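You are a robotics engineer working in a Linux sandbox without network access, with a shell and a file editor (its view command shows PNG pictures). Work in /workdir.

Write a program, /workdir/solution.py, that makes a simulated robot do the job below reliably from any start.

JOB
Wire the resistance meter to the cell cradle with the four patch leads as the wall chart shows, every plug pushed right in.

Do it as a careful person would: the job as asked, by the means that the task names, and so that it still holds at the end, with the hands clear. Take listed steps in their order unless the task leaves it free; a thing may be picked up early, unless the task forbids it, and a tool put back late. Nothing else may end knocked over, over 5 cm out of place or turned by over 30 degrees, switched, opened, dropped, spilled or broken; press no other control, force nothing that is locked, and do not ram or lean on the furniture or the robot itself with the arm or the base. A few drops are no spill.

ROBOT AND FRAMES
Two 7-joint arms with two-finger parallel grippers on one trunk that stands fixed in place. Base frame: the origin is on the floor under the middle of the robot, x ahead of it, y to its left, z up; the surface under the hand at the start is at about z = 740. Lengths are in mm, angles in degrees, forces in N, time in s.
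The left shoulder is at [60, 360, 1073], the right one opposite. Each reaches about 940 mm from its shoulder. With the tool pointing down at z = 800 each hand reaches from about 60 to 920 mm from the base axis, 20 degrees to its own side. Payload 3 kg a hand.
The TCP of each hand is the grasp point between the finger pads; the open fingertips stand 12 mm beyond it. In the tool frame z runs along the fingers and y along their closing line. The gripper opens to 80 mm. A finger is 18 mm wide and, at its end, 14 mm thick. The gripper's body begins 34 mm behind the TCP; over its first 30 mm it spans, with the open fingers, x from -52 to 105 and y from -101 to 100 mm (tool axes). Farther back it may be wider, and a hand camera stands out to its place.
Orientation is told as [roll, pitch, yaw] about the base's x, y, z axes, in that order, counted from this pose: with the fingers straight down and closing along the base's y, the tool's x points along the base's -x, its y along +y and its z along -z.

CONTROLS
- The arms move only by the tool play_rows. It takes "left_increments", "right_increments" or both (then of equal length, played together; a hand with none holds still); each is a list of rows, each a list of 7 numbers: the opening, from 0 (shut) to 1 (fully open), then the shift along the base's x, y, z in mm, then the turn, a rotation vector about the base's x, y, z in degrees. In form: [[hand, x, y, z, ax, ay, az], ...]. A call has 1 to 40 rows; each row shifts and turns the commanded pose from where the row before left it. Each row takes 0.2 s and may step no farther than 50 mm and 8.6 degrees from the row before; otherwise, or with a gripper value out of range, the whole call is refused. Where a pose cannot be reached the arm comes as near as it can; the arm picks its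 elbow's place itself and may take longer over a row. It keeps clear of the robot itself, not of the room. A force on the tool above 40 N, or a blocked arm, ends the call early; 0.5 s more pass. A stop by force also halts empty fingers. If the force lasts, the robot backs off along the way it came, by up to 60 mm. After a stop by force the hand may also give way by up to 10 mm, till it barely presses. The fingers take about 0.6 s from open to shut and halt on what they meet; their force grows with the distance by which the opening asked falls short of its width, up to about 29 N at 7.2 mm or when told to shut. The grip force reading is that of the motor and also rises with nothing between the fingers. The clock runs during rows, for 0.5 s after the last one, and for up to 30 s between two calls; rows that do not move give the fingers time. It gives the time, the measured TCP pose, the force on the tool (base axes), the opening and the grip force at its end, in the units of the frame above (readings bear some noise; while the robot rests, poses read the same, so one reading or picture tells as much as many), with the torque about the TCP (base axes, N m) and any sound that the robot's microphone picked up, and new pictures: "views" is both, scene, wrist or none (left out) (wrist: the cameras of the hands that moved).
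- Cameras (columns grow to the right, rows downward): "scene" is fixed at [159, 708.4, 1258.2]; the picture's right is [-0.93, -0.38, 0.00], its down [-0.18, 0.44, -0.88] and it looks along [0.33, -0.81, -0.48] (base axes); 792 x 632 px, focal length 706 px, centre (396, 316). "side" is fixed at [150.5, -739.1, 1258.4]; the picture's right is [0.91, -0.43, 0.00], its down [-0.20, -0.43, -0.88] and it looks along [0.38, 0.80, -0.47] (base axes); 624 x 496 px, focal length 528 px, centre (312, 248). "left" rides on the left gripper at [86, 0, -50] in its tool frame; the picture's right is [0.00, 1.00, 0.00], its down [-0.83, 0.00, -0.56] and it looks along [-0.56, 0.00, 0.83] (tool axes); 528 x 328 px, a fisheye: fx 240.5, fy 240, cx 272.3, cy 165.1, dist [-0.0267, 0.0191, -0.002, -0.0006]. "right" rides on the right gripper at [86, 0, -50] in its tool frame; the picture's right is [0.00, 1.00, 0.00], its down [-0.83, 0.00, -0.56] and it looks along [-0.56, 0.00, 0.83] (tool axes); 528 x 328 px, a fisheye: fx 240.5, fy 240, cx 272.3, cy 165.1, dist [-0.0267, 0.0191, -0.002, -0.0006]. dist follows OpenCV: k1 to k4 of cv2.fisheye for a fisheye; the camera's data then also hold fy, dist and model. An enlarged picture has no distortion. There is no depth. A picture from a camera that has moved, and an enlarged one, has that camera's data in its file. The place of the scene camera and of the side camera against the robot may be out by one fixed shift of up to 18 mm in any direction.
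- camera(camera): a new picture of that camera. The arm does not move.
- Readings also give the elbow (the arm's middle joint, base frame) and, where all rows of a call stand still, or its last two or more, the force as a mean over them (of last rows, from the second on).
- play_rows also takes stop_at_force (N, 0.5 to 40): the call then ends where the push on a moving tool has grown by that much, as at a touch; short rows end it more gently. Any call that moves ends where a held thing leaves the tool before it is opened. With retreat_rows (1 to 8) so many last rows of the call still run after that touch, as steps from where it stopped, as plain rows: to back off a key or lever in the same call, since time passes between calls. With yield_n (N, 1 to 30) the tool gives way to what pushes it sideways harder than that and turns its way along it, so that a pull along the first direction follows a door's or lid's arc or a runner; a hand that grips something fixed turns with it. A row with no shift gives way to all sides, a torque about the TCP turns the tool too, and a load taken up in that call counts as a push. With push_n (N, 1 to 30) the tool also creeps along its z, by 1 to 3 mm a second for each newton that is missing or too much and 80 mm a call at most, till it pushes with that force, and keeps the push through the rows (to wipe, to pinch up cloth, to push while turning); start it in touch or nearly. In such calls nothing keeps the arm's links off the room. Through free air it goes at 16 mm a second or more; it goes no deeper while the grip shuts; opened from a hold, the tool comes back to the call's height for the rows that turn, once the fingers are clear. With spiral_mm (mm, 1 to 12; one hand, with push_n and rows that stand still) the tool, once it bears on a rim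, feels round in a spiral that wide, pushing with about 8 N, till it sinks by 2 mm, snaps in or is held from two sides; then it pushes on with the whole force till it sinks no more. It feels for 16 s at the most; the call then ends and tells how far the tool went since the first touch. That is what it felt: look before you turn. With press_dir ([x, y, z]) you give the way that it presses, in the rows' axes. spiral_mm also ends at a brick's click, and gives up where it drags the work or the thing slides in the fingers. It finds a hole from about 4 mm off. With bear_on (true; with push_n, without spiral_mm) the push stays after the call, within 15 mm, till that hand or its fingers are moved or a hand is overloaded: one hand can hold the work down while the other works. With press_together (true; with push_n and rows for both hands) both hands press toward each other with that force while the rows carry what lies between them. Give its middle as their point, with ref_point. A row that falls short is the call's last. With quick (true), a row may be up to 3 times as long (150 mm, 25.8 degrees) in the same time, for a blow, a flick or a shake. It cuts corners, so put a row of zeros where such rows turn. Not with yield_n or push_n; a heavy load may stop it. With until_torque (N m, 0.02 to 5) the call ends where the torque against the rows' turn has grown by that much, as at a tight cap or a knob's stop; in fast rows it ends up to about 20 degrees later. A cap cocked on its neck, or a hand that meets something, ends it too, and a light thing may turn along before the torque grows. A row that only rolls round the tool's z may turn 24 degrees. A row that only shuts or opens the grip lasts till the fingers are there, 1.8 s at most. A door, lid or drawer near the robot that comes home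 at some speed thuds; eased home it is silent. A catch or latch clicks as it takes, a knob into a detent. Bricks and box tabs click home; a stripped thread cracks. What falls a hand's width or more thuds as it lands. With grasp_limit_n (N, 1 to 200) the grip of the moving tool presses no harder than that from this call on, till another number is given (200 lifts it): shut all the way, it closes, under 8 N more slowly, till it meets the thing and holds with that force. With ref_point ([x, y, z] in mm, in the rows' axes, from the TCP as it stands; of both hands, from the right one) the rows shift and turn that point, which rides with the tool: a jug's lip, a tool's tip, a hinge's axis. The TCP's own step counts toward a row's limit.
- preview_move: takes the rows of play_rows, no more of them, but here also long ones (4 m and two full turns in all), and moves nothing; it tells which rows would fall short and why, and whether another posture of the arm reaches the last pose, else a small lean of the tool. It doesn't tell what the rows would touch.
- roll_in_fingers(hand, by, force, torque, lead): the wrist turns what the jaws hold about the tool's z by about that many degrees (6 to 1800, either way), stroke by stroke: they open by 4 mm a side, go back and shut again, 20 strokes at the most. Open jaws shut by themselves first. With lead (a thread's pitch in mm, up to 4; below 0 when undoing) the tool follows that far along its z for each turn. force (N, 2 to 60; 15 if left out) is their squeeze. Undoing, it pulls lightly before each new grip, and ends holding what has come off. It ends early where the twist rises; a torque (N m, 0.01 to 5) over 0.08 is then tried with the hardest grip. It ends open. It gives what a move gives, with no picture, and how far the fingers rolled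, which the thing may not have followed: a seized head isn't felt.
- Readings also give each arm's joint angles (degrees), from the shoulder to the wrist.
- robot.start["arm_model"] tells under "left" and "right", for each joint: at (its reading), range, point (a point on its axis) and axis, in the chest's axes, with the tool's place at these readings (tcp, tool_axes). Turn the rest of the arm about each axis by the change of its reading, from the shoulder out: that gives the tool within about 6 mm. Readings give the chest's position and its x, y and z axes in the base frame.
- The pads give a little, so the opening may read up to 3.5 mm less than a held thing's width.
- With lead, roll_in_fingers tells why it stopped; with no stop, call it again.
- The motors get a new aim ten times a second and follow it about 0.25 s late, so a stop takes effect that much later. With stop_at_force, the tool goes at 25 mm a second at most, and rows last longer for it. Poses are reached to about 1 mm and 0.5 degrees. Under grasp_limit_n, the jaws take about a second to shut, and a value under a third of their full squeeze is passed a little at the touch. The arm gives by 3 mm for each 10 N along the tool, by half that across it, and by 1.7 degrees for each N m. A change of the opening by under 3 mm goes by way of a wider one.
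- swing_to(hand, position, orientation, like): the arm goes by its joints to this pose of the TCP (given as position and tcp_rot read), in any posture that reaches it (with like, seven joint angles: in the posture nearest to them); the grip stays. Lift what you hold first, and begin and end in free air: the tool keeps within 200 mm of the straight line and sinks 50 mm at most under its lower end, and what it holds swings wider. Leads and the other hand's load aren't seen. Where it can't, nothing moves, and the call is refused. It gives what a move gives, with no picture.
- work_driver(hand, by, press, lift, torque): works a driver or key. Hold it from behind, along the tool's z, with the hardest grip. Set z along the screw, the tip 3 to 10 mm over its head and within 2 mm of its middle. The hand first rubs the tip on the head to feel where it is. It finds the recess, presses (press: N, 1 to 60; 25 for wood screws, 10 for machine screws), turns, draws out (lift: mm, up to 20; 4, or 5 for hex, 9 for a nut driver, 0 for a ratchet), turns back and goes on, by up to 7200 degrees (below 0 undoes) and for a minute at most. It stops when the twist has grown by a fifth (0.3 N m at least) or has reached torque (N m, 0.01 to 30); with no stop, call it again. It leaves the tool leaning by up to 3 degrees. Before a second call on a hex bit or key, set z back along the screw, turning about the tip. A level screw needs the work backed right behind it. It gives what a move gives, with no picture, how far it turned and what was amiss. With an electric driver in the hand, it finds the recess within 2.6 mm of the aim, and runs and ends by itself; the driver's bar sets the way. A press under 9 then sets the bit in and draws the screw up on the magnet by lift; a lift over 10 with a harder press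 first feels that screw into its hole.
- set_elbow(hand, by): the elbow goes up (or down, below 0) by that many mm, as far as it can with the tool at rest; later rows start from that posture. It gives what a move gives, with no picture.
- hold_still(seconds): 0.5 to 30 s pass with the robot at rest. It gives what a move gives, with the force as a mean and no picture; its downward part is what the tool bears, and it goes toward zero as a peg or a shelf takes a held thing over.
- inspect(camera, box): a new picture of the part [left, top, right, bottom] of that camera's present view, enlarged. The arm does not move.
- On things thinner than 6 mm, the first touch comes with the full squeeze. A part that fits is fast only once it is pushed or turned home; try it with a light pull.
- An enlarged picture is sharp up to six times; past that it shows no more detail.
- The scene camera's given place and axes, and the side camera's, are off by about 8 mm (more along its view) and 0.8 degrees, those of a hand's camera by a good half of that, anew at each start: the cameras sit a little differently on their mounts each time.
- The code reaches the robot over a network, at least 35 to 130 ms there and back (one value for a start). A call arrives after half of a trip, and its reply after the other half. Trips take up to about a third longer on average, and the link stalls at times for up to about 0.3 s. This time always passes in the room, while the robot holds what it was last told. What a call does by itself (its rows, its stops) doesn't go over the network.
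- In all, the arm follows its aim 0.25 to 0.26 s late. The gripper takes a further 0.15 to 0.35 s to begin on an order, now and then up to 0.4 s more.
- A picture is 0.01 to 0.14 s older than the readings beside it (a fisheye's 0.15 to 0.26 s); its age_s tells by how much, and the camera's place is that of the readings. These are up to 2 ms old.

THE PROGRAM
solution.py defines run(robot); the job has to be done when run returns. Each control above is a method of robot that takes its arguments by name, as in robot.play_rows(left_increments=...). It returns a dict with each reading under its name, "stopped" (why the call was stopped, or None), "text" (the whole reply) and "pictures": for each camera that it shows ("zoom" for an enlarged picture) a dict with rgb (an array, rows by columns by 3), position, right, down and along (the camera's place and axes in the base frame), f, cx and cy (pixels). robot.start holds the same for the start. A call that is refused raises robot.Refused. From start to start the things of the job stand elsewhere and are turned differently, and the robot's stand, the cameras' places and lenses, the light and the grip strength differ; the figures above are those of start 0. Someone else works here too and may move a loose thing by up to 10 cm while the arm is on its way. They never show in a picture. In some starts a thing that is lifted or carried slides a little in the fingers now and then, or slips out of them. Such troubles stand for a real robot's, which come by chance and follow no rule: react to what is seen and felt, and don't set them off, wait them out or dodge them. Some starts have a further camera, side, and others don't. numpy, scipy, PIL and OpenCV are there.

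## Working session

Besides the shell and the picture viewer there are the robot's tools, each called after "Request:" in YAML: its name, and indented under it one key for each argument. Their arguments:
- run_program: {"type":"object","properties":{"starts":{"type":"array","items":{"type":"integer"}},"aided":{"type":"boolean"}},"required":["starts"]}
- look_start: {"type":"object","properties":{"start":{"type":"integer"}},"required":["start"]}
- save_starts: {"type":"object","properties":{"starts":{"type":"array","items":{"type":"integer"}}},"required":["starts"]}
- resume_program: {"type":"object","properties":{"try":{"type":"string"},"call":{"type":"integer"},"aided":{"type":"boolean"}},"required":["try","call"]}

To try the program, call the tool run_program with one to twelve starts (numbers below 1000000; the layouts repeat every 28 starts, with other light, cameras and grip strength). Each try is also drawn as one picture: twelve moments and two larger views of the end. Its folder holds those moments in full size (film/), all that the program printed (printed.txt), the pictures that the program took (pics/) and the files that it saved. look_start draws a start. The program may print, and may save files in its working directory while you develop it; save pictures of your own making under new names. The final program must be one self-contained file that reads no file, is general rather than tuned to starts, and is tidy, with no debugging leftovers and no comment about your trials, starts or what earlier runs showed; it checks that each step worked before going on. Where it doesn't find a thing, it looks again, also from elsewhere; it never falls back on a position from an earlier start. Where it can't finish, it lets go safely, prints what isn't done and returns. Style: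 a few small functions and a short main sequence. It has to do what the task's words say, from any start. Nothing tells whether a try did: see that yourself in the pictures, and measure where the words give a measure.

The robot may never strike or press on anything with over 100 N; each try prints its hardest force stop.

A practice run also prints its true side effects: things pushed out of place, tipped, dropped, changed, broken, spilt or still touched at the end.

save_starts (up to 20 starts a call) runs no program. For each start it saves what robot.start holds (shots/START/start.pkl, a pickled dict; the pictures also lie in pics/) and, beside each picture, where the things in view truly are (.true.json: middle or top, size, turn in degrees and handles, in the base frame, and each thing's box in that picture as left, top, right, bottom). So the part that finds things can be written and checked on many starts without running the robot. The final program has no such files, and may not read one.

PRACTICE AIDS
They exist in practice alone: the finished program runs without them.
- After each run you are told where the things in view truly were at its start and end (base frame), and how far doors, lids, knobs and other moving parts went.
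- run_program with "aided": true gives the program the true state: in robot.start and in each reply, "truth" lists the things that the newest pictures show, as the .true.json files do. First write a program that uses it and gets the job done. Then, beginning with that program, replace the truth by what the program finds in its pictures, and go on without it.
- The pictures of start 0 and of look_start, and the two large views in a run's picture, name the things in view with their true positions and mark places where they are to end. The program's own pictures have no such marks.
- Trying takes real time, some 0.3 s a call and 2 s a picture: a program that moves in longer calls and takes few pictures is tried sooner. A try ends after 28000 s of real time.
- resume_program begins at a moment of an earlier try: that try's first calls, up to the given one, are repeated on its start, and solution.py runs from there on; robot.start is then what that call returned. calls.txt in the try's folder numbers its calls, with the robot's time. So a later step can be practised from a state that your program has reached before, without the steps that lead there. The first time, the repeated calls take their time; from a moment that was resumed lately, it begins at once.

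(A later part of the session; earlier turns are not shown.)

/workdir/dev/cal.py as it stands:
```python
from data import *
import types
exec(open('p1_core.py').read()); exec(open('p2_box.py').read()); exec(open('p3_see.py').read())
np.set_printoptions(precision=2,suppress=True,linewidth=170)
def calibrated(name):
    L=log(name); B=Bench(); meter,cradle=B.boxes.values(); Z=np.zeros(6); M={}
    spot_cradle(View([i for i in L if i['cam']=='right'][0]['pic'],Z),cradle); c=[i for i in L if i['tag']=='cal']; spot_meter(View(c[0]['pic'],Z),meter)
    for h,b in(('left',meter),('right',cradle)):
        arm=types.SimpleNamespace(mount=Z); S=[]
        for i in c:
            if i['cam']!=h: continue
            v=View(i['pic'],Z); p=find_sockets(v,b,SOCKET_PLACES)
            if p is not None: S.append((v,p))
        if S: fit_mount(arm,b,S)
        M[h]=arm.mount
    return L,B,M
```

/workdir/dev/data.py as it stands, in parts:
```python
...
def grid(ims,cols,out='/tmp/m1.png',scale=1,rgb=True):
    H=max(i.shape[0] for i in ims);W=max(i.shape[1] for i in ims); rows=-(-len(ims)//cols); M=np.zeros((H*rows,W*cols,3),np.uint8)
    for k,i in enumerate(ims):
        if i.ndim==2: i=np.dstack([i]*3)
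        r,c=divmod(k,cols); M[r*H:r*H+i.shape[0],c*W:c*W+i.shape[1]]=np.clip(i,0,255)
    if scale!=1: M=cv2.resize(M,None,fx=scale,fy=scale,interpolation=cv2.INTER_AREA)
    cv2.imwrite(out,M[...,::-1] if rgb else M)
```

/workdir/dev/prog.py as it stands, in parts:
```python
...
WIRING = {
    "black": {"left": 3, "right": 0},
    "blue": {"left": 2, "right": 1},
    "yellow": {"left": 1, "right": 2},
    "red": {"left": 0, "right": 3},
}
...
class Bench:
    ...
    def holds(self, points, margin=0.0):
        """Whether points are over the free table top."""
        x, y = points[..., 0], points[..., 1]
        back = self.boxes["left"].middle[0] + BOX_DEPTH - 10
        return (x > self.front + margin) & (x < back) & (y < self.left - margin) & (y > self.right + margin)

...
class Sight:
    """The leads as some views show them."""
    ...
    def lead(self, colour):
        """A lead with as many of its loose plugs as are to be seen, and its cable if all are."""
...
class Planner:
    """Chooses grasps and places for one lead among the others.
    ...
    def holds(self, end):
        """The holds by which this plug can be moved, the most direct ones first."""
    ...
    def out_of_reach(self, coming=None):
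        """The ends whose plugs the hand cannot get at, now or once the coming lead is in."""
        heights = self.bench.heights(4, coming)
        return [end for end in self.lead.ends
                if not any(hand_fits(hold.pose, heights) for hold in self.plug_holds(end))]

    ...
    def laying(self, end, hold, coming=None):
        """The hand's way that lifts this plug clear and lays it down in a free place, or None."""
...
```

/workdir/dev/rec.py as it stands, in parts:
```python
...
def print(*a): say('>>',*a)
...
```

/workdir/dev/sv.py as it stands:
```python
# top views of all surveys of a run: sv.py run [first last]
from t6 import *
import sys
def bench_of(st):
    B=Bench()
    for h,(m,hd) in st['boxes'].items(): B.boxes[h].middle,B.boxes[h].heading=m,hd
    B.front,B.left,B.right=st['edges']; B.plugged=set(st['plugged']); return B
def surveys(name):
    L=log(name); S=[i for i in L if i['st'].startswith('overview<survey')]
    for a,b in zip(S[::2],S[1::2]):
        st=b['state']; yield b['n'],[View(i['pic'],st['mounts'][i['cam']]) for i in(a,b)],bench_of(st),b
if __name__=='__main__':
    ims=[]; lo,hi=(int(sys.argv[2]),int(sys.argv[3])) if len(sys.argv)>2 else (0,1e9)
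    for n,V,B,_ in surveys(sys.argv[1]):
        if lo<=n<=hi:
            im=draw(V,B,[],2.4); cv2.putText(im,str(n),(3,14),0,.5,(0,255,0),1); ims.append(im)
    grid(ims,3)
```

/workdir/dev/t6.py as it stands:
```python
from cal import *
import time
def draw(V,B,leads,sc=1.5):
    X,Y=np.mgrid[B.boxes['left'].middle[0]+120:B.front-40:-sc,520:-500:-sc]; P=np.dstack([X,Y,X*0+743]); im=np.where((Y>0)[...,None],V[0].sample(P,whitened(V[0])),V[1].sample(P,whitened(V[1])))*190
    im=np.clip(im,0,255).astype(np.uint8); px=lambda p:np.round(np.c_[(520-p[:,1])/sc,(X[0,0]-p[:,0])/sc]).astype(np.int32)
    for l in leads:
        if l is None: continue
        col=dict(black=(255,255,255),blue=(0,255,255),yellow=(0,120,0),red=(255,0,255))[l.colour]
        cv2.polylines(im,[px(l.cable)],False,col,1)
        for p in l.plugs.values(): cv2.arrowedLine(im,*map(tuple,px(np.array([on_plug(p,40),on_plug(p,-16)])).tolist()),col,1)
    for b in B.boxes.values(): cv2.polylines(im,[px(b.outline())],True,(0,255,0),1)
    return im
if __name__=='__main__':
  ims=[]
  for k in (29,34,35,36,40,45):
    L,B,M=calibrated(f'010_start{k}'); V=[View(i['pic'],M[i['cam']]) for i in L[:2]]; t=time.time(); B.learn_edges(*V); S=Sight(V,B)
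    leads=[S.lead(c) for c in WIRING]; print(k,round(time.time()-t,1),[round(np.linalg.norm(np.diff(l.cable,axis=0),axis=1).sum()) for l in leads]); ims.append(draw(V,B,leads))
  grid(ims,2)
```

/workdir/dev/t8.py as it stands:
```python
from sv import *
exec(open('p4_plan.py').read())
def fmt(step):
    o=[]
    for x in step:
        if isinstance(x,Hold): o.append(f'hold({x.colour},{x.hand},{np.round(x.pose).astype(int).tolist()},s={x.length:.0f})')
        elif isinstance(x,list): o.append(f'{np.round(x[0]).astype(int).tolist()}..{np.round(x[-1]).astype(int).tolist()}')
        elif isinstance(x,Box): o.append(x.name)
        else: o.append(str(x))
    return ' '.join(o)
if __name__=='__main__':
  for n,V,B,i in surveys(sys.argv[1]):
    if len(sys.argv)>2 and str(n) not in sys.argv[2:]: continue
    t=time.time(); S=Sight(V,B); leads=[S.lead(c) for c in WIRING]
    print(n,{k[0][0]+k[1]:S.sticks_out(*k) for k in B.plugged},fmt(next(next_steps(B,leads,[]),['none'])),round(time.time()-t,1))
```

```bash
cd /workdir/runs; for s in 0 5 2; do echo "--- $s"; grep -E '^(==|>>)' 019_start$s/log.txt | grep -v -E '>> (outs|cell)' | cut -c1-170 | uniq -c | head -70; done; grep -h '>> cell' 019_start*/log.txt | awk '{print $3}' | tr '\n' ' '; grep STOP 019_start5/log.txt
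```

```text
--- 0
      1 == #0 spot_boxes
      1 == #40 shift_plug hold(blue,left,[466, 297, 755, 92, 15],s=527) [375, -90, 1255, 90, 15]..[375, 352, 755, 90, 15]
      1 == #60 shift_plug hold(red,left,[342, 276, 755, 100, 15],s=527) [381, -1, 1255, 80, 15]..[457, 434, 755, 80, 15]
      1 == #79 shift_plug hold(red,right,[366, -66, 755, -98, 15],s=13) [397, -257, 795, -100, 15]..[397, -257, 755, -100, 15]
      1 == #97 plug_in hold(blue,left,[375, 349, 756, 88, 34],s=0)
      1 >> push meter True 3.2
      1 == #119 shift_plug hold(blue,right,[383, -22, 753, -81, 15],s=150) [375, -90, 938, -90, 15]..[375, -29, 753, -90, 15]
      1 == #136 shift_plug hold(blue,right,[382, -158, 757, -33, 15],s=13) [397, -347, 797, -100, 15]..[397, -347, 757, -100, 15]
      1 == #155 plug_in hold(blue,right,[403, -340, 756, -86, 34],s=0)
      1 >> push cradle True 0.7
      1 == #175 shift_plug hold(black,right,[443, -334, 755, -86, 15],s=-10) [454, -290, 795, -30, 15]..[454, -290, 755, -30, 15]
      1 == #193 shift_plug hold(black,right,[439, -287, 755, -48, 15],s=527) [395, 105, 1255, -90, 15]..[395, -337, 755, -90, 15]
      1 == #213 shift_plug hold(black,right,[394, -338, 755, -90, 15],s=527) [395, 105, 1255, -90, 15]..[395, -337, 755, -90, 15]
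      1 == #233 shift_plug hold(black,right,[395, -337, 755, -89, 15],s=527) [395, 105, 1255, -90, 15]..[395, -337, 755, -90, 15]
      1 == #253 shift_plug hold(black,right,[395, -343, 755, -84, 15],s=527) [395, 105, 1255, -90, 15]..[395, -337, 755, -90, 15]
      1 == #273 shift_plug hold(black,left,[412, 169, 757, 93, 15],s=13) [365, 122, 797, 90, 15]..[365, 122, 757, 90, 15]
      1 == #292 plug_in hold(black,left,[360, 116, 756, 92, 34],s=0)
      1 >> push meter True 2.8
      1 == #314 plug_in hold(black,right,[389, -341, 756, -78, 34],s=0)
      1 >> push cradle True -0.4
      1 == #335 plug_in hold(yellow,left,[325, 177, 756, 92, 34],s=0)
      1 >> push meter True 1.7
      1 == #357 plug_in hold(yellow,right,[349, -317, 756, -90, 34],s=0)
      1 >> push cradle True 1.1
      1 == #376 shift_plug hold(red,left,[447, 249, 755, 92, 15],s=13) [395, 197, 795, 90, 15]..[395, 197, 755, 90, 15]
      1 == #394 plug_in hold(red,left,[398, 194, 756, 89, 34],s=0)
      1 >> push meter True 3.3
      1 == #415 plug_in hold(red,right,[393, -271, 756, -91, 34],s=0)
      1 >> push cradle True 0.1
--- 5
      1 == #0 spot_boxes
      1 == #40 shift_plug hold(blue,right,[381, -160, 754, -65, 30],s=128) [328, -47, 917, -78, 30]..[320, -8, 754, -78, 30]
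      1 >> the fingers closed to 0.1 mm on the blue lead
      1 == #46 let_go
      1 == #52 shift_plug hold(blue,right,[375, -150, 753, -67, 15],s=139) [328, -47, 927, -78, 15]..[318, 2, 753, -78, 15]
      1 == #69 shift_plug hold(red,left,[470, 276, 755, 88, 15],s=527) [337, -90, 1255, 90, 15]..[337, 352, 755, 90, 15]
      1 == #89 shift_plug hold(blue,right,[327, -104, 755, -125, 15],s=13) [327, -227, 795, -90, 15]..[327, -227, 755, -90, 15]
      1 == #107 shift_plug hold(black,left,[409, 193, 755, 93, -15],s=-10) [285, 115, 795, 100, -15]..[285, 115, 755, 100, -15]
      1 >> the black plug is not where it was
      1 == #111 let_go
      1 == #117 shift_plug hold(black,right,[428, -345, 755, -90, 15],s=527) [347, 105, 1255, -90, 15]..[347, -337, 755, -90, 15]
      1 == #137 shift_plug hold(black,left,[391, 197, 756, 84, -15],s=-10) [285, 115, 796, 100, -15]..[285, 115, 756, 100, -15]
      1 >> the black plug is not where it was
      1 == #141 let_go
      1 == #145 shift_plug hold(black,right,[346, -339, 755, -90, 15],s=527) [347, 105, 1255, -90, 15]..[347, -337, 755, -90, 15]
      1 == #165 shift_plug hold(black,left,[363, 199, 756, 88, 15],s=-10) [389, 400, 796, 78, 15]..[389, 400, 756, 78, 15]
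      1 == #183 plug_in hold(black,left,[385, 373, 756, 78, 34],s=0)
      1 >> push meter True -0.3
      1 == #204 shift_plug hold(red,right,[355, -106, 753, -81, 15],s=55) [347, -290, 843, -90, 15]..[347, -290, 753, -90, 15]
      1 == #221 shift_plug hold(black,right,[360, -169, 755, -58, 15],s=13) [299, -287, 795, -100, 15]..[299, -287, 755, -100, 15]
      1 >> the fingers were stopped above the black lead
      1 == #227 let_go
      1 == #233 shift_plug hold(black,right,[361, -168, 753, -58, 0],s=13) [299, -287, 793, -100, 0]..[299, -287, 753, -100, 0]
      1 >> the fingers were stopped above the black lead
      1 == #238 let_go
      1 == #244 plug_in hold(black,right,[357, -163, 756, -58, 34],s=0)
      1 >> push cradle True -1.2
      1 == #266 plug_in hold(blue,left,[305, 224, 756, 104, 34],s=0)
      1 >> push meter True 1.1
      1 == #287 plug_in hold(blue,right,[331, -219, 756, -109, 34],s=0)
      1 >> push cradle True -1.1
      1 == #308 plug_in hold(yellow,left,[380, 300, 756, 79, 34],s=0)
      1 >> push meter True 0.6
      1 == #328 plug_in hold(yellow,right,[296, -181, 756, -93, 34],s=0)
      1 >> push cradle True -0.9
      1 == #349 shift_plug hold(red,left,[358, 153, 755, 116, 15],s=13) [309, 137, 795, 100, 15]..[309, 137, 755, 100, 15]
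      1 == #367 shift_plug hold(red,right,[400, -291, 755, -140, 15],s=13) [357, -302, 795, -90, 15]..[357, -302, 755, -90, 15]
      1 == #384 plug_in hold(red,left,[315, 136, 756, 130, 34],s=0)
      1 >> push meter True 0.6
      1 == #405 plug_in hold(red,right,[360, -299, 756, -120, 34],s=0)
      1 >> push cradle True -3.1
--- 2
      1 == #0 spot_boxes
      1 == #36 touch_face right cradle 0 782.0
      1 == #48 plug_in hold(blue,right,[416, -298, 756, -92, 34],s=0)
      1 >> push cradle True 0.8
      1 == #71 plug_in hold(black,left,[380, 308, 756, 86, 34],s=0)
      1 >> push meter True 2.4
      1 == #92 shift_plug hold(black,right,[276, -190, 757, -102, 15],s=13) [348, -242, 797, -100, 15]..[348, -242, 757, -100, 15]
      1 == #110 plug_in hold(black,right,[348, -235, 756, -79, 34],s=0)
      1 >> push cradle True -1.1
      1 == #132 shift_plug hold(yellow,left,[296, 243, 757, 91, 15],s=13) [296, 152, 797, 90, 15]..[296, 152, 757, 90, 15]
      1 == #150 plug_in hold(yellow,left,[295, 153, 756, 118, 34],s=0)
      1 >> push meter True 3.9
      1 == #172 plug_in hold(yellow,right,[282, -277, 756, -84, 34],s=0)
      1 >> push cradle True -1.1
      1 == #192 shift_plug hold(red,right,[376, -199, 755, -102, -15],s=-10) [296, -145, 795, -90, -15]..[296, -145, 755, -90, -15]
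      1 >> the fingers closed to 10.2 mm on the red lead
      1 == #199 let_go
      1 == #205 shift_plug hold(red,right,[376, -183, 755, -104, -15],s=5) [296, -130, 795, -90, -15]..[296, -130, 755, -90, -15]
      1 == #223 plug_in hold(red,left,[299, 333, 756, 104, 34],s=0)
      1 >> push meter True 1.3
      1 == #244 plug_in hold(red,right,[292, -120, 756, -108, 34],s=0)
      1 >> push cradle True 0.7
      1 == #266 unplug right blue
      1 == #271 let_go
      1 == #280 plug_in hold(blue,right,[338, -251, 756, -52, 34],s=0)
      1 >> push cradle True 1.0
      1 == #302 unplug right blue
      1 == #309 let_go
      1 == #318 shift_plug hold(blue,left,[386, 40, 753, 61, 15],s=198) [326, 225, 987, 90, 15]..[326, 115, 753, 90, 15]
      1 >> the fingers were stopped above the blue lead
      1 == #323 let_go
      1 == #329 plug_in hold(blue,right,[337, -247, 756, -53, 34],s=0)
      1 >> push cradle True 1.2
      1 == #350 unplug right blue
      1 == #355 let_go
      1 == #364 plug_in hold(blue,right,[339, -248, 756, -54, 34],s=0)
      1 >> push cradle True 1.5
      1 == #385 unplug right blue
      1 == #391 let_go
      1 == #400 shift_plug hold(blue,left,[380, 24, 751, 62, 0],s=213) [316, 225, 999, 90, 0]..[316, 100, 751, 90, 0]
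      1 >> the fingers were stopped above the blue lead
      1 == #405 let_go
      1 == #411 shift_plug hold(blue,left,[384, 32, 751, 62, 0],s=204) [316, 225, 990, 90, 0]..[316, 109, 751, 90, 0]
      1 >> the fingers were stopped above the blue lead
      1 == #418 let_go
      1 == #424 plug_in hold(blue,right,[339, -248, 756, -54, 34],s=0)
      1 >> push cradle True -2.5
      1 == #445 unplug right blue
      1 == #451 let_go
      1 == #460 plug_in hold(blue,right,[336, -250, 756, -52, 34],s=0)
      1 >> push cradle True -0.7
      1 == #481 unplug right blue
      1 == #487 let_go
      1 == #496 plug_in hold(blue,right,[336, -246, 756, -57, 34],s=0)
      1 >> push cradle True 1.9
      1 == #516 unplug right blue
      1 == #523 let_go
      1 == #536 plug_in hold(blue,right,[336, -247, 756, -54, 34],s=0)
      1 >> push cradle True 0.1
      1 == #557 unplug right blue
      1 == #563 let_go
      1 == #572 plug_in hold(blue,right,[337, -248, 756, -52, 34],s=0)
      1 >> push cradle True -2.3
      1 == #593 unplug right blue
      1 == #599 let_go
      1 == #608 plug_in hold(blue,right,[336, -249, 756, -53, 34],s=0)
      1 >> push cradle True -0.2
      1 == #628 unplug right blue
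      1 == #634 let_go
      1 == #643 plug_in hold(blue,right,[338, -251, 756, -57, 34],s=0)
3.4 2.8 3.5 3.1 3.2 3.5 3.3 3.1 3.2 3.6 3.1 2.8 2.9 3.2 3.4 2.9 2.7 3.2 3.1 3.2 2.7 2.5 2.1 1.8 2.0 2.3 1.9 1.9 2.5 2.9 2.3 2.1 2.4 2.1 2.4 2.1 2.6 2.1 2.1 2.3 2.6 1.9 2.1 1.9 2.3 2.0 2.6 2.0 3.2 1.9 2.3 2.2 1.9 2.1 2.2 2.0 3.2 1.5 1.6 1.8 1.1 1.5 1.3 1.4 1.2 1.6 1.3 1.9 1.7 1.1 0.7 0.8 1.1 1.4 2.9 1.2 1.0 1.0 1.3 1.3 1.8 1.7 1.7 1.2 1.7 1.1 1.4 2.6 3.2 3.0 55.3 #57 t100 r [375.5,-150.1,754.2] h-67 l15 F[0,0,0] g19.9 q[6,23,23,148,-65,26,-22] take<shift_plug  STOP stopped in row 8 (right hand): the force on the to
#63 t119 r [318.7,2.6,757.4] h-78 l15 F[1,0,2] g1.0 q[21,31,32,135,-48,39,-8] put_down<lay_down<shift_plug  STOP stopped in row 6 (right hand): the force on the to
#197 t499 l [465.5,16.1,795.2] h0 l33 F[-5,0,1] g10.5 q[1,33,40,132,-106,38,-51] push_home<plug_in ['heard: snap'] STOP stopped in row 3 (left hand): it sank and bears ag
#209 t524 r [354.4,-106.3,754.1] h-81 l16 F[0,-2,6] g19.3 q[11,25,27,145,-54,31,-11] take<shift_plug  STOP stopped in row 9 (right hand): the force on the to
#227 t565 r [359.3,-167.5,757.4] h-57 l15 F[0,0,0] g20.0 q[4,21,23,152,-75,24,-24] take<shift_plug  STOP stopped in row 8 (right hand): the force on the to
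#238 t586 r [359.6,-168.3,755.5] h-56 l-0 F[0,-1,6] g20.0 q[26,19,2,160,-19,1,-77] take<shift_plug  STOP stopped in row 8 (right hand): the force on the to
#251 t609 r [355.9,-161.5,758.0] h-56 l34 F[-1,0,6] g20.0 q[-14,34,53,148,-85,61,-11] take<plug_in  STOP stopped in row 8 (right hand): the force on the to
#259 t626 r [465.0,-125.4,796.4] h-0 l30 F[-7,-1,-1] g10.4 q[-25,31,50,142,-116,34,-54] push_home<plug_in ['heard: snap'] STOP stopped in row 3 (right hand): it sank and bears a
#280 t672 l [464.1,51.9,794.7] h-0 l34 F[-5,0,0] g10.2 q[-7,32,43,136,-111,37,-49] push_home<plug_in ['heard: snap'] STOP stopped in row 3 (left hand): it sank and bears ag
#301 t714 r [465.4,-161.5,795.3] h-0 l32 F[-5,-1,0] g10.7 q[-24,26,45,144,-124,30,-47] push_home<plug_in ['heard: snap'] STOP stopped in row 3 (right hand): it sank and bears a
#321 t760 l [464.5,88.5,794.9] h0 l33 F[-5,-2,0] g10.6 q[-16,31,47,140,-116,36,-50] push_home<plug_in ['heard: snap'] STOP stopped in row 3 (left hand): it sank and bears ag
#342 t802 r [465.2,-197.5,794.4] h-0 l33 F[-5,-1,0] g11.0 q[-18,22,35,145,-131,24,-40] push_home<plug_in ['heard: snap'] STOP stopped in row 3 (right hand): it sank and bears a
#378 t875 r [356.5,-302.0,754.9] h-90 l15 F[0,0,1] g10.5 q[1,16,5,160,-71,18,-14] put_down<lay_down<shift_plug  STOP stopped in row 7 (right hand): the force on the to
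#398 t919 l [464.4,124.0,794.7] h0 l33 F[-5,0,0] g10.6 q[-10,25,37,142,-120,29,-44] push_home<plug_in ['heard: snap'] STOP stopped in row 3 (left hand): it sank and bears ag
#420 t965 r [467.2,-233.8,795.9] h0 l32 F[-5,0,0] g10.6 q[-3,18,16,144,-143,17,-28] push_home<plug_in ['heard: snap'] STOP stopped in row 3 (right hand): it sank and bears a
```

```bash
cd /workdir/runs; grep -E '^(==|>>)' 019_start8/log.txt | grep -v -E '>> (outs)' | cut -c1-170 | head -50; grep -n STOP 019_start8/log.txt | cut -c1-200 | head -20
```

```text
== #0 spot_boxes
== #36 touch_face right cradle 0 782.0
>> the sockets of the cradle are not to be made out
== #62 let_go
== #64 touch_face right cradle 0 782.0
>> cell 1.8
== #76 unhook cradle hold(blue,right,[491, -297, 755, -102, 15],s=-10) [304, -115, 795, -100, 15]..[304, -115, 755, -100, 15]
== #82 touch_face left cradle 45 800.0
>> the left hand did not get to [439. -75. 800.]
== #83 let_go
== #89 touch_face right cradle 0 782.0
>> cell 1.7
== #101 unhook cradle hold(blue,right,[490, -298, 755, -101, 15],s=-10) [304, -100, 795, -100, 15]..[304, -100, 755, -100, 15]
== #108 touch_face left cradle 45 800.0
>> the left hand did not get to [441. -73. 800.]
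== #109 let_go
== #115 touch_face right cradle 0 782.0
>> cell 1.7
== #127 unhook cradle hold(blue,right,[487, -299, 755, -102, 15],s=-10) [316, -235, 795, -90, 15]..[316, -235, 755, -90, 15]
== #134 touch_face left cradle 45 800.0
>> the left hand did not get to [444. -71. 800.]
== #135 let_go
>> cell 1.2
== #144 unhook cradle hold(blue,right,[488, -301, 755, -102, 15],s=-10) [304, -115, 795, -100, 15]..[304, -115, 755, -100, 15]
== #150 touch_face left cradle 45 800.0
>> the left hand did not get to [444. -71. 800.]
== #151 let_go
>> cell 1.7
== #160 unhook cradle hold(blue,right,[489, -288, 755, -102, 15],s=5) [307, -85, 795, -100, 15]..[307, -85, 755, -100, 15]
== #167 touch_face left cradle 45 800.0
>> the left hand did not get to [444. -71. 800.]
== #168 let_go
>> cell 1.1
== #177 unhook cradle hold(blue,right,[489, -288, 755, -102, 15],s=5) [307, -100, 795, -100, 15]..[307, -100, 755, -100, 15]
== #183 touch_face left cradle 45 800.0
>> the left hand did not get to [444. -71. 800.]
== #184 let_go
>> cell 1.4
== #193 unhook cradle hold(blue,right,[487, -290, 755, -104, 15],s=5) [307, -100, 795, -100, 15]..[307, -100, 755, -100, 15]
== #200 touch_face left cradle 45 800.0
>> the left hand did not get to [444. -71. 800.]
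== #201 let_go
>> cell 2.6
== #210 unhook cradle hold(blue,right,[485, -292, 755, -104, 15],s=5) [307, -85, 795, -100, 15]..[307, -85, 755, -100, 15]
== #217 touch_face left cradle 45 800.0
>> the left hand did not get to [444. -71. 800.]
== #218 let_go
>> cell 3.2
== #227 unhook cradle hold(blue,right,[482, -292, 755, -105, 15],s=5) [307, -100, 795, -100, 15]..[307, -100, 755, -100, 15]
== #234 touch_face left cradle 45 800.0
40:#38 t62 r [438.7,-127.5,780.4] h9 l34 F[0,-1,0] g0.0 q[-23,31,48,146,-132,35,-47] touch_face<back_cradle  STOP stopped in row 15 (right hand): the force on the t
71:#66 t103 r [457.4,-127.5,781.4] h-0 l34 F[0,-1,0] g0.1 q[-29,37,54,144,-123,43,-50] touch_face<back_cradle  STOP stopped in row 14 (right hand): the force on the t
95:#84 t144 r [490.0,-290.7,786.9] h-101 l15 F[0,4,-3] g2.4 q[35,21,-22,144,-15,24,-50] let_go  STOP stopped in row 3 (right hand): the force on the to
97:#86 t147 r [491.2,-297.0,762.8] h-101 l15 F[1,0,-1] g2.4 q[33,25,-21,143,-14,21,-51] put_down<let_go  STOP stopped in row 5 (right hand): the force on the to
104:#92 t166 r [466.5,-117.8,781.9] h2 l34 F[0,0,0] g0.0 q[39,24,-10,136,-130,15,-23] touch_face<back_cradle  STOP stopped in row 15 (right hand): the force on the t
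128:#110 t203 r [490.3,-295.3,784.8] h-101 l15 F[0,4,-2] g2.3 q[36,21,-23,144,-14,23,-52] let_go  STOP stopped in row 3 (right hand): the force on the to
130:#112 t206 r [488.7,-300.3,759.6] h-101 l15 F[0,2,-1] g2.8 q[34,25,-21,144,-13,19,-52] put_down<let_go  STOP stopped in row 6 (right hand): the force on the to
137:#118 t225 r [468.5,-118.3,782.2] h1 l34 F[0,0,0] g0.2 q[41,24,-12,136,-128,15,-23] touch_face<back_cradle  STOP stopped in row 15 (right hand): the force on the t
161:#136 t264 r [490.0,-292.2,793.6] h-102 l15 F[1,3,-2] g2.5 q[37,20,-24,144,-13,25,-52] let_go  STOP stopped in row 4 (right hand): the force on the to
163:#138 t267 r [487.3,-298.4,763.7] h-102 l15 F[0,-2,1] g2.5 q[35,25,-22,144,-12,20,-52] put_down<let_go  STOP stopped in row 4 (right hand): the force on the to
183:#152 t298 r [488.6,-294.9,789.8] h-102 l15 F[1,6,-4] g2.3 q[36,20,-23,145,-14,24,-51] let_go  STOP stopped in row 3 (right hand): the force on the to
185:#154 t302 r [488.0,-301.0,759.2] h-102 l15 F[0,0,0] g2.3 q[34,26,-22,144,-13,20,-51] put_down<let_go  STOP stopped in row 6 (right hand): the force on the to
206:#169 t336 r [489.9,-284.0,778.8] h-102 l15 F[1,4,-3] g10.1 q[36,22,-22,144,-14,23,-50] let_go  STOP stopped in row 1 (right hand): the force on the to
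208:#171 t338 r [490.7,-287.4,760.1] h-103 l14 F[0,2,-1] g10.1 q[34,25,-20,142,-12,21,-50] put_down<let_go  STOP stopped in row 6 (right hand): the force on the to
228:#185 t371 r [489.6,-285.3,785.8] h-101 l15 F[2,5,-3] g10.4 q[34,21,-20,144,-16,24,-49] let_go  STOP stopped in row 3 (right hand): the force on the to
230:#187 t373 r [488.6,-290.2,761.6] h-103 l15 F[0,2,0] g10.3 q[32,25,-19,143,-15,21,-48] put_down<let_go  STOP stopped in row 5 (right hand): the force on the to
251:#202 t408 r [488.7,-285.7,783.7] h-103 l15 F[1,4,-2] g10.4 q[32,21,-19,144,-16,24,-48] let_go  STOP stopped in row 3 (right hand): the force on the to
253:#204 t411 r [487.7,-290.7,760.8] h-103 l15 F[1,2,0] g10.4 q[31,25,-18,143,-16,22,-48] put_down<let_go  STOP stopped in row 5 (right hand): the force on the to
274:#219 t444 r [486.9,-288.3,782.3] h-103 l15 F[1,5,-4] g10.3 q[32,21,-19,144,-18,24,-47] let_go  STOP stopped in row 3 (right hand): the force on the to
276:#221 t446 r [484.5,-291.5,760.2] h-104 l15 F[0,2,1] g10.3 q[31,24,-18,144,-17,20,-46] put_down<let_go  STOP stopped in row 6 (right hand): the force on the to
```

```bash
cd /workdir/runs; sed -n '38,97p' 019_start8/log.txt | grep -v pic | cut -c1-150; cd ../dev; python3 sv.py 019_start0 30 440
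```

```text
== #36 touch_face right cradle 0 782.0
#37 t58 r [412.1,-133.5,782.0] h9 l34 F[0,0,0] g0.0 q[-25,29,50,150,-133,36,-44] travel<touch_face<back_cradle  
#38 t62 r [438.7,-127.5,780.4] h9 l34 F[0,-1,0] g0.0 q[-23,31,48,146,-132,35,-47] touch_face<back_cradle  STOP stopped in row 15 (right hand): the for
#39 t64 r [456.9,-128.6,780.4] h9 l33 F[-11,-2,0] g0.0 q[-24,32,47,143,-132,32,-49] back_cradle  
#40 t67 r [459.2,-127.2,781.2] h9 l33 F[-19,-2,2] g0.0 q[-23,32,46,142,-130,32,-50] back_cradle  
#41 t69 r [459.3,-127.2,781.2] h9 l33 F[-20,-2,2] g0.0 q[-23,32,46,142,-130,32,-50] back_cradle  
#42 t70 r [423.7,-128.5,781.6] h9 l34 F[0,0,0] g0.0 q[-23,30,49,148,-133,34,-44] back_cradle  
#43 t72 r [338.8,-125.8,843.8] h-0 l34 F[-1,0,0] g0.0 q[-24,0,63,160,-108,22,-35] sight_sockets<back_cradle  
#45 t75 r [369.1,-38.2,830.1] h-35 l45 F[0,0,0] g0.0 q[2,31,57,138,-81,73,-25] sight_sockets<back_cradle  
#47 t78 r [363.0,-175.0,829.9] h25 l25 F[0,0,0] g0.0 q[-36,11,56,155,-138,9,-51] sight_sockets<back_cradle  
#49 t81 r [363.7,-180.3,796.8] h-0 l34 F[0,0,0] g0.0 q[-33,18,59,160,-129,36,-33] sight_sockets<back_cradle  
#51 t83 r [364.5,-73.9,796.2] h-0 l34 F[0,1,0] g0.0 q[-18,30,60,151,-113,47,-40] sight_sockets<back_cradle  
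#53 t85 r [338.7,-124.8,844.1] h-0 l34 F[0,0,0] g0.0 q[-35,-1,75,160,-108,22,-35] sight_sockets<back_cradle  
#55 t87 r [370.0,-36.7,829.3] h-35 l45 F[0,0,0] g0.0 q[0,34,60,138,-83,76,-24] sight_sockets<back_cradle  
#57 t90 r [362.3,-177.6,829.8] h25 l25 F[0,0,0] g0.0 q[-44,13,62,156,-135,10,-56] sight_sockets<back_cradle  
#59 t93 r [362.8,-181.2,797.1] h-0 l34 F[1,0,0] g0.0 q[-40,21,64,161,-128,39,-36] sight_sockets<back_cradle  
#61 t95 r [362.3,-72.7,798.3] h-0 l34 F[0,0,0] g0.0 q[-22,33,64,151,-113,50,-42] sight_sockets<back_cradle  
>> the sockets of the cradle are not to be made out
== #62 let_go
#63 t96 r [362.3,-72.8,798.3] h-0 l34 F[0,0,0] g19.8 q[-22,33,64,151,-113,50,-42] grip<let_go  
#64 t98 r [364.2,-72.0,847.8] h-0 l34 F[0,0,0] g19.8 q[-32,20,76,154,-102,41,-48] let_go  
== #64 touch_face right cradle 0 782.0
#65 t100 r [433.7,-127.6,780.2] h-0 l34 F[0,0,0] g0.1 q[-28,35,55,147,-124,44,-47] travel<touch_face<back_cradle  
#66 t103 r [457.4,-127.5,781.4] h-0 l34 F[0,-1,0] g0.1 q[-29,37,54,144,-123,43,-50] touch_face<back_cradle  STOP stopped in row 14 (right hand): the f
#67 t105 r [464.7,-124.3,781.6] h1 l33 F[-16,2,0] g0.1 q[-29,37,54,143,-124,41,-52] back_cradle  
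#68 t108 r [467.8,-123.3,781.9] h1 l33 F[-18,4,0] g0.1 q[-29,38,53,142,-123,41,-52] back_cradle  
#69 t110 r [467.8,-123.2,781.9] h1 l33 F[-20,4,0] g0.1 q[-28,38,53,142,-123,42,-52] back_cradle  
#70 t112 r [432.3,-128.2,782.3] h-0 l34 F[-1,0,0] g0.1 q[-28,34,55,148,-124,44,-46] back_cradle  
#71 t114 r [347.0,-126.8,842.9] h-0 l34 F[0,0,0] g0.1 q[-44,4,82,160,-110,26,-38] sight_sockets<back_cradle  
#73 t118 r [405.9,-199.6,999.7] h0 l20 F[0,-1,0] g79.9 q[50,-34,-28,164,-43,35,-122] look_down<overview<survey  
#74 t121 l [403.8,201.2,999.6] h0 l20 F[0,-1,0] g80.2 q[16,-32,12,168,-6,26,-147] look_down<overview<survey  
>> cell 1.8
>> outs {}
== #76 unhook cradle hold(blue,right,[491, -297, 755, -102, 15],s=-10) [304, -115, 795, -100, 15]..[304, -115, 755, -100, 15]
#77 t126 l [469.6,471.8,930.5] h60 l20 F[0,1,1] g80.2 q[-35,-11,21,158,-31,21,-106] work_with<take<unhook  
#78 t131 r [490.2,-297.0,809.1] h-101 l15 F[1,0,0] g60.1 q[34,16,-22,145,-17,27,-51] travel<take<unhook  
#80 t133 r [491.8,-294.4,769.8] h-101 l15 F[0,0,0] g20.1 q[34,24,-21,143,-14,22,-52] take<unhook  
#81 t136 r [490.9,-294.2,754.0] h-101 l15 F[0,0,1] g20.1 q[34,27,-21,142,-14,20,-51] take<unhook  
#82 t137 r [490.9,-294.3,754.0] h-101 l15 F[0,0,0] g3.0 q[34,27,-21,142,-14,20,-51] grip<take<unhook  
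== #82 touch_face left cradle 45 800.0
#83 t142 l [441.3,-53.4,889.9] h5 l34 F[0,0,1] g0.0 q[-6,29,59,129,-85,49,-61] travel<touch_face<unhook  
>> the left hand did not get to [439. -75. 800.]
== #83 let_go
#84 t144 r [490.0,-290.7,786.9] h-101 l15 F[0,4,-3] g2.4 q[35,21,-22,144,-15,24,-50] let_go  STOP stopped in row 3 (right hand): the force on the to
#85 t145 r [490.9,-295.9,770.0] h-102 l15 F[0,3,0] g2.4 q[33,24,-21,143,-14,22,-51] put_down<let_go  
#86 t147 r [491.2,-297.0,762.8] h-101 l15 F[1,0,-1] g2.4 q[33,25,-21,143,-14,21,-51] put_down<let_go  STOP stopped in row 5 (right hand): the force on
```

View /tmp/m1.png

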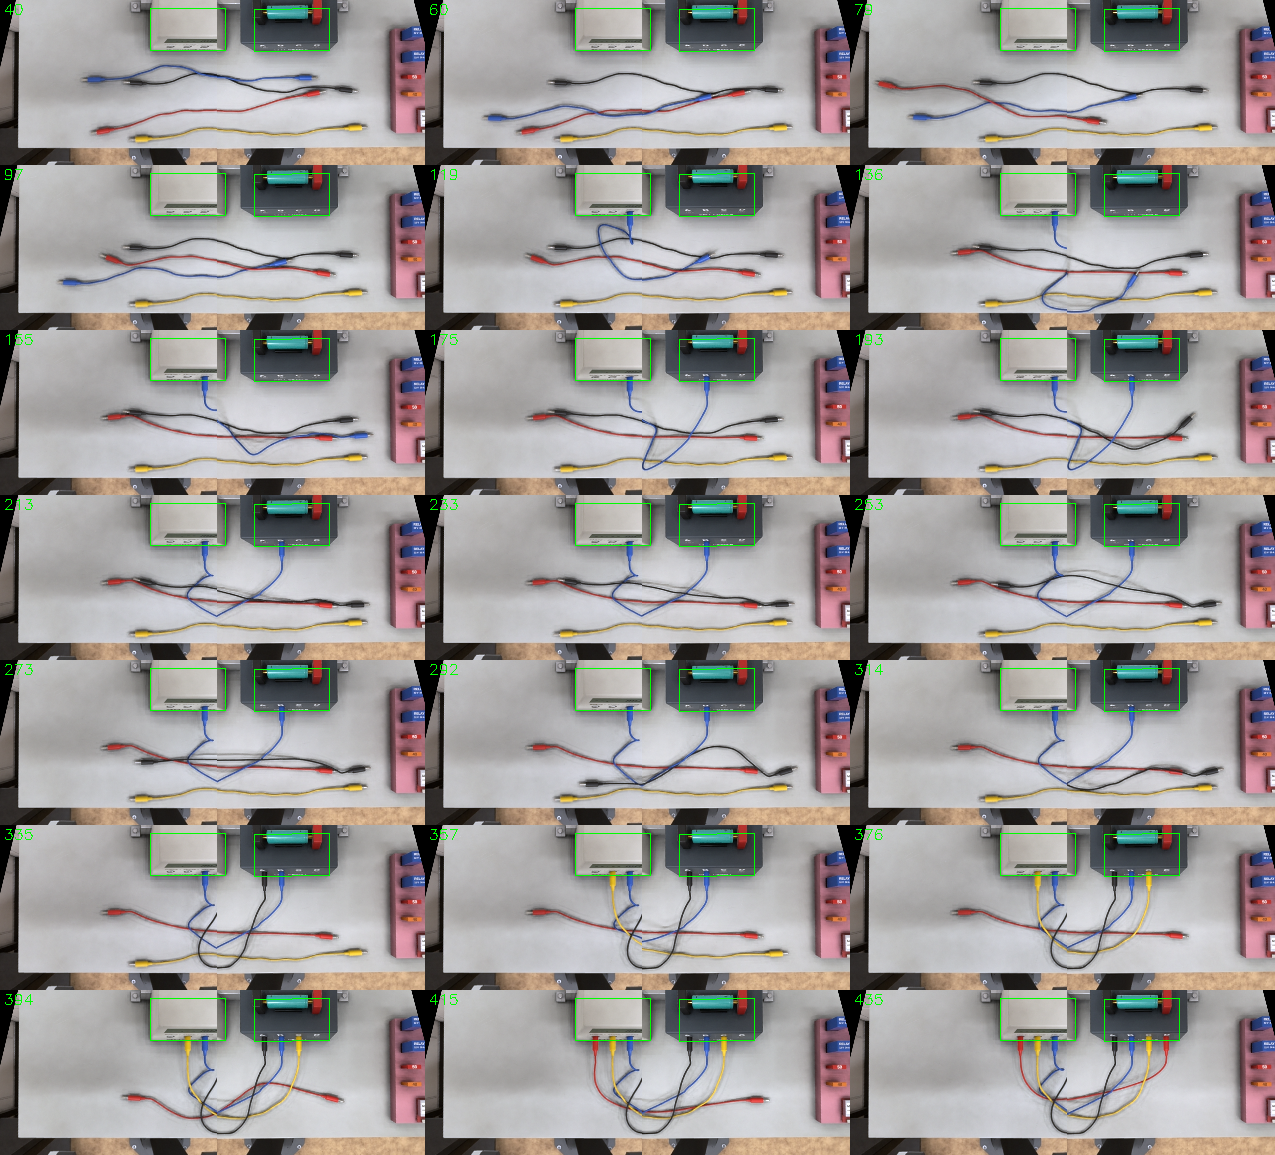

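```bash
cd /workdir/dev; head -c 600 ../runs/019_start5/calls.txt; grep -n -i "40" ../runs/019_start5/calls.txt | grep -i stop | head; python3 - <<'E'
from sv import *
ims=[]
for run,ns in (('019_start2',(48,71,192,266)),('019_start5',(40,52,69,89,107,117,137,165,204,221,244))):
    for n,V,B,_ in surveys(run):
        if n in ns:
            im=draw(V,B,[],2.0); cv2.putText(im,run[-1]+':'+str(n),(3,14),0,.5,(0,255,0),1); ims.append(im)
grid(ims,3)
E
cat t6.py | head -40
```

```text
1 5.6 s play_rows
2 11.2 s play_rows
3 11.2 s inspect
4 11.2 s inspect
5 13.3 s play_rows
6 13.3 s inspect
7 15.9 s play_rows
8 17.7 s play_rows
9 17.7 s inspect
10 20.3 s play_rows
11 20.3 s inspect
12 23.6 s play_rows
13 23.6 s inspect
14 26.0 s play_rows
15 26.0 s inspect
16 28.1 s play_rows
17 28.1 s inspect
18 30.2 s play_rows
19 30.2 s inspect
20 32.7 s play_rows
21 32.7 s inspect
22 36.7 s play_rows
23 39.8 s play_rows
24 39.9 s inspect
25 42.4 s play_rows
26 42.4 s inspect
27 46.0 s play_rows
28 46.1 s inspect
29 48.3 s play_rows
30 48.4 s inspect
31 50.5 s play_rows
32 50.5 s inspect
from cal import *
import time
def draw(V,B,leads,sc=1.5):
    X,Y=np.mgrid[B.boxes['left'].middle[0]+120:B.front-40:-sc,520:-500:-sc]; P=np.dstack([X,Y,X*0+743]); im=np.where((Y>0)[...,None],V[0].sample(P,whitened(V[0])),V[1].sample(P,whitened(V[1])))*190
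    im=np.clip(im,0,255).astype(np.uint8); px=lambda p:np.round(np.c_[(520-p[:,1])/sc,(X[0,0]-p[:,0])/sc]).astype(np.int32)
    for l in leads:
        if l is None: continue
        col=dict(black=(255,255,255),blue=(0,255,255),yellow=(0,120,0),red=(255,0,255))[l.colour]
        cv2.polylines(im,[px(l.cable)],False,col,1)
        for p in l.plugs.values(): cv2.arrowedLine(im,*map(tuple,px(np.array([on_plug(p,40),on_plug(p,-16)])).tolist()),col,1)
    for b in B.boxes.values(): cv2.polylines(im,[px(b.outline())],True,(0,255,0),1)
    return im
if __name__=='__main__':
  ims=[]
  for k in (29,34,35,36,40,45):
    L,B,M=calibrated(f'010_start{k}'); V=[View(i['pic'],M[i['cam']]) for i in L[:2]]; t=time.time(); B.learn_edges(*V); S=Sight(V,B)
    leads=[S.lead(c) for c in WIRING]; print(k,round(time.time()-t,1),[round(np.linalg.norm(np.diff(l.cable,axis=0),axis=1).sum()) for l in leads]); ims.append(draw(V,B,leads))
  grid(ims,2)
```

View /tmp/m1.png

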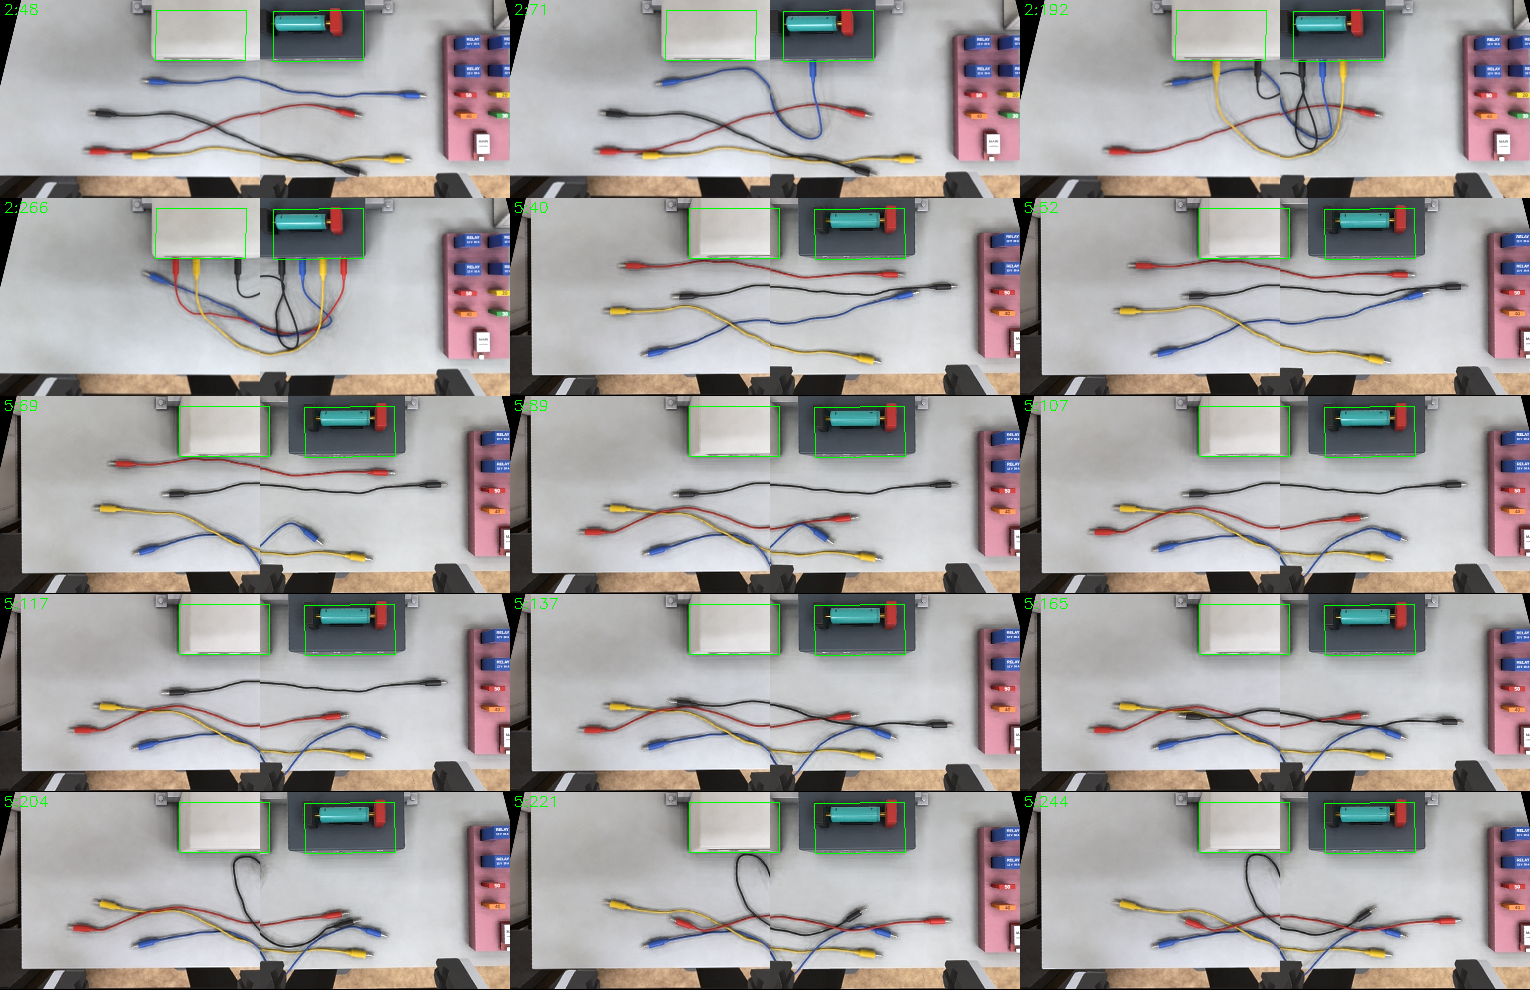

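```bash
cd /workdir/dev; head -12 cal.py; cat > t9.py <<'E'
from t8 import *
for n,V,B,i in surveys('019_start2'):
    if n!=48: continue
    S=Sight(V,B); leads=[S.lead(c) for c in WIRING]
    P=Planner(B,leads[1],leads,[])
    print(B.front,B.left,B.right,P.lead.plugs,P.out_of_reach())
    for h in islice(P.holds('left'),30): print(fmt([h]),fmt([P.laying('left',h) or 'none']))
E
python3 t9.py; grep -n -E "F\[(-?[0-9]+,){0,2}-?[1-9][0-9]" ../runs/019_start5/log.txt | cut -c1-200 | head; grep -n -v -E "stopped in row|^==|^>>|pic|  $" ../runs/019_start5/log.txt | head; cat ../runs/019_start5/printed.txt | head
```

```text
from data import *
import types
exec(open('p1_core.py').read()); exec(open('p2_box.py').read()); exec(open('p3_see.py').read())
np.set_printoptions(precision=2,suppress=True,linewidth=170)
def calibrated(name):
    L=log(name); B=Bench(); meter,cradle=B.boxes.values(); Z=np.zeros(6); M={}
    spot_cradle(View([i for i in L if i['cam']=='right'][0]['pic'],Z),cradle); c=[i for i in L if i['tag']=='cal']; spot_meter(View(c[0]['pic'],Z),meter)
    for h,b in(('left',meter),('right',cradle)):
        arm=types.SimpleNamespace(mount=Z); S=[]
        for i in c:
            if i['cam']!=h: continue
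            v=View(i['pic'],Z); p=find_sockets(v,b,SOCKET_PLACES)
251.0 525.5 -362.77939414017624 {'left': array([443.83, 223.09,  86.5 ]), 'right': array([ 414.91, -318.16,  -92.5 ])} ['left']
hold(blue,right,[415, -305, 755, -92, 15],s=527) none
hold(blue,right,[415, -305, 756, -92, 30],s=527) none
hold(blue,right,[415, -313, 755, -92, 15],s=535) none
hold(blue,right,[415, -313, 756, -92, 30],s=535) none
hold(blue,right,[416, -296, 755, -92, 15],s=518) none
hold(blue,right,[416, -296, 756, -92, 30],s=518) none
```

```bash
cd /workdir/dev; python3 - <<'E'
from sv import *
ims=[]
for run,ns in (('019_start8',(44,46,50,72)),('019_start5',(111,141,226,250))):
    for i in log(run):
        if i['n'] in ns or (i['n']+1 in ns and run[-1]=='5' and i['st'].startswith('take')):
            im=cv2.resize(np.array(i['pic']['rgb']),None,fx=.4,fy=.4,interpolation=cv2.INTER_AREA); print(i['n'],i['st'],im.shape,i['state']['boxes']['right'],[(t['middle'],t.get('turn')) for t in i['truth'] if 'cradle' in t['name']] if i['truth'] else '')
            ims.append(im)
grid(ims,4)
E
```

```text
Traceback (most recent call last):
  File "<stdin>", line 6, in <module>
KeyError: 'middle'
```

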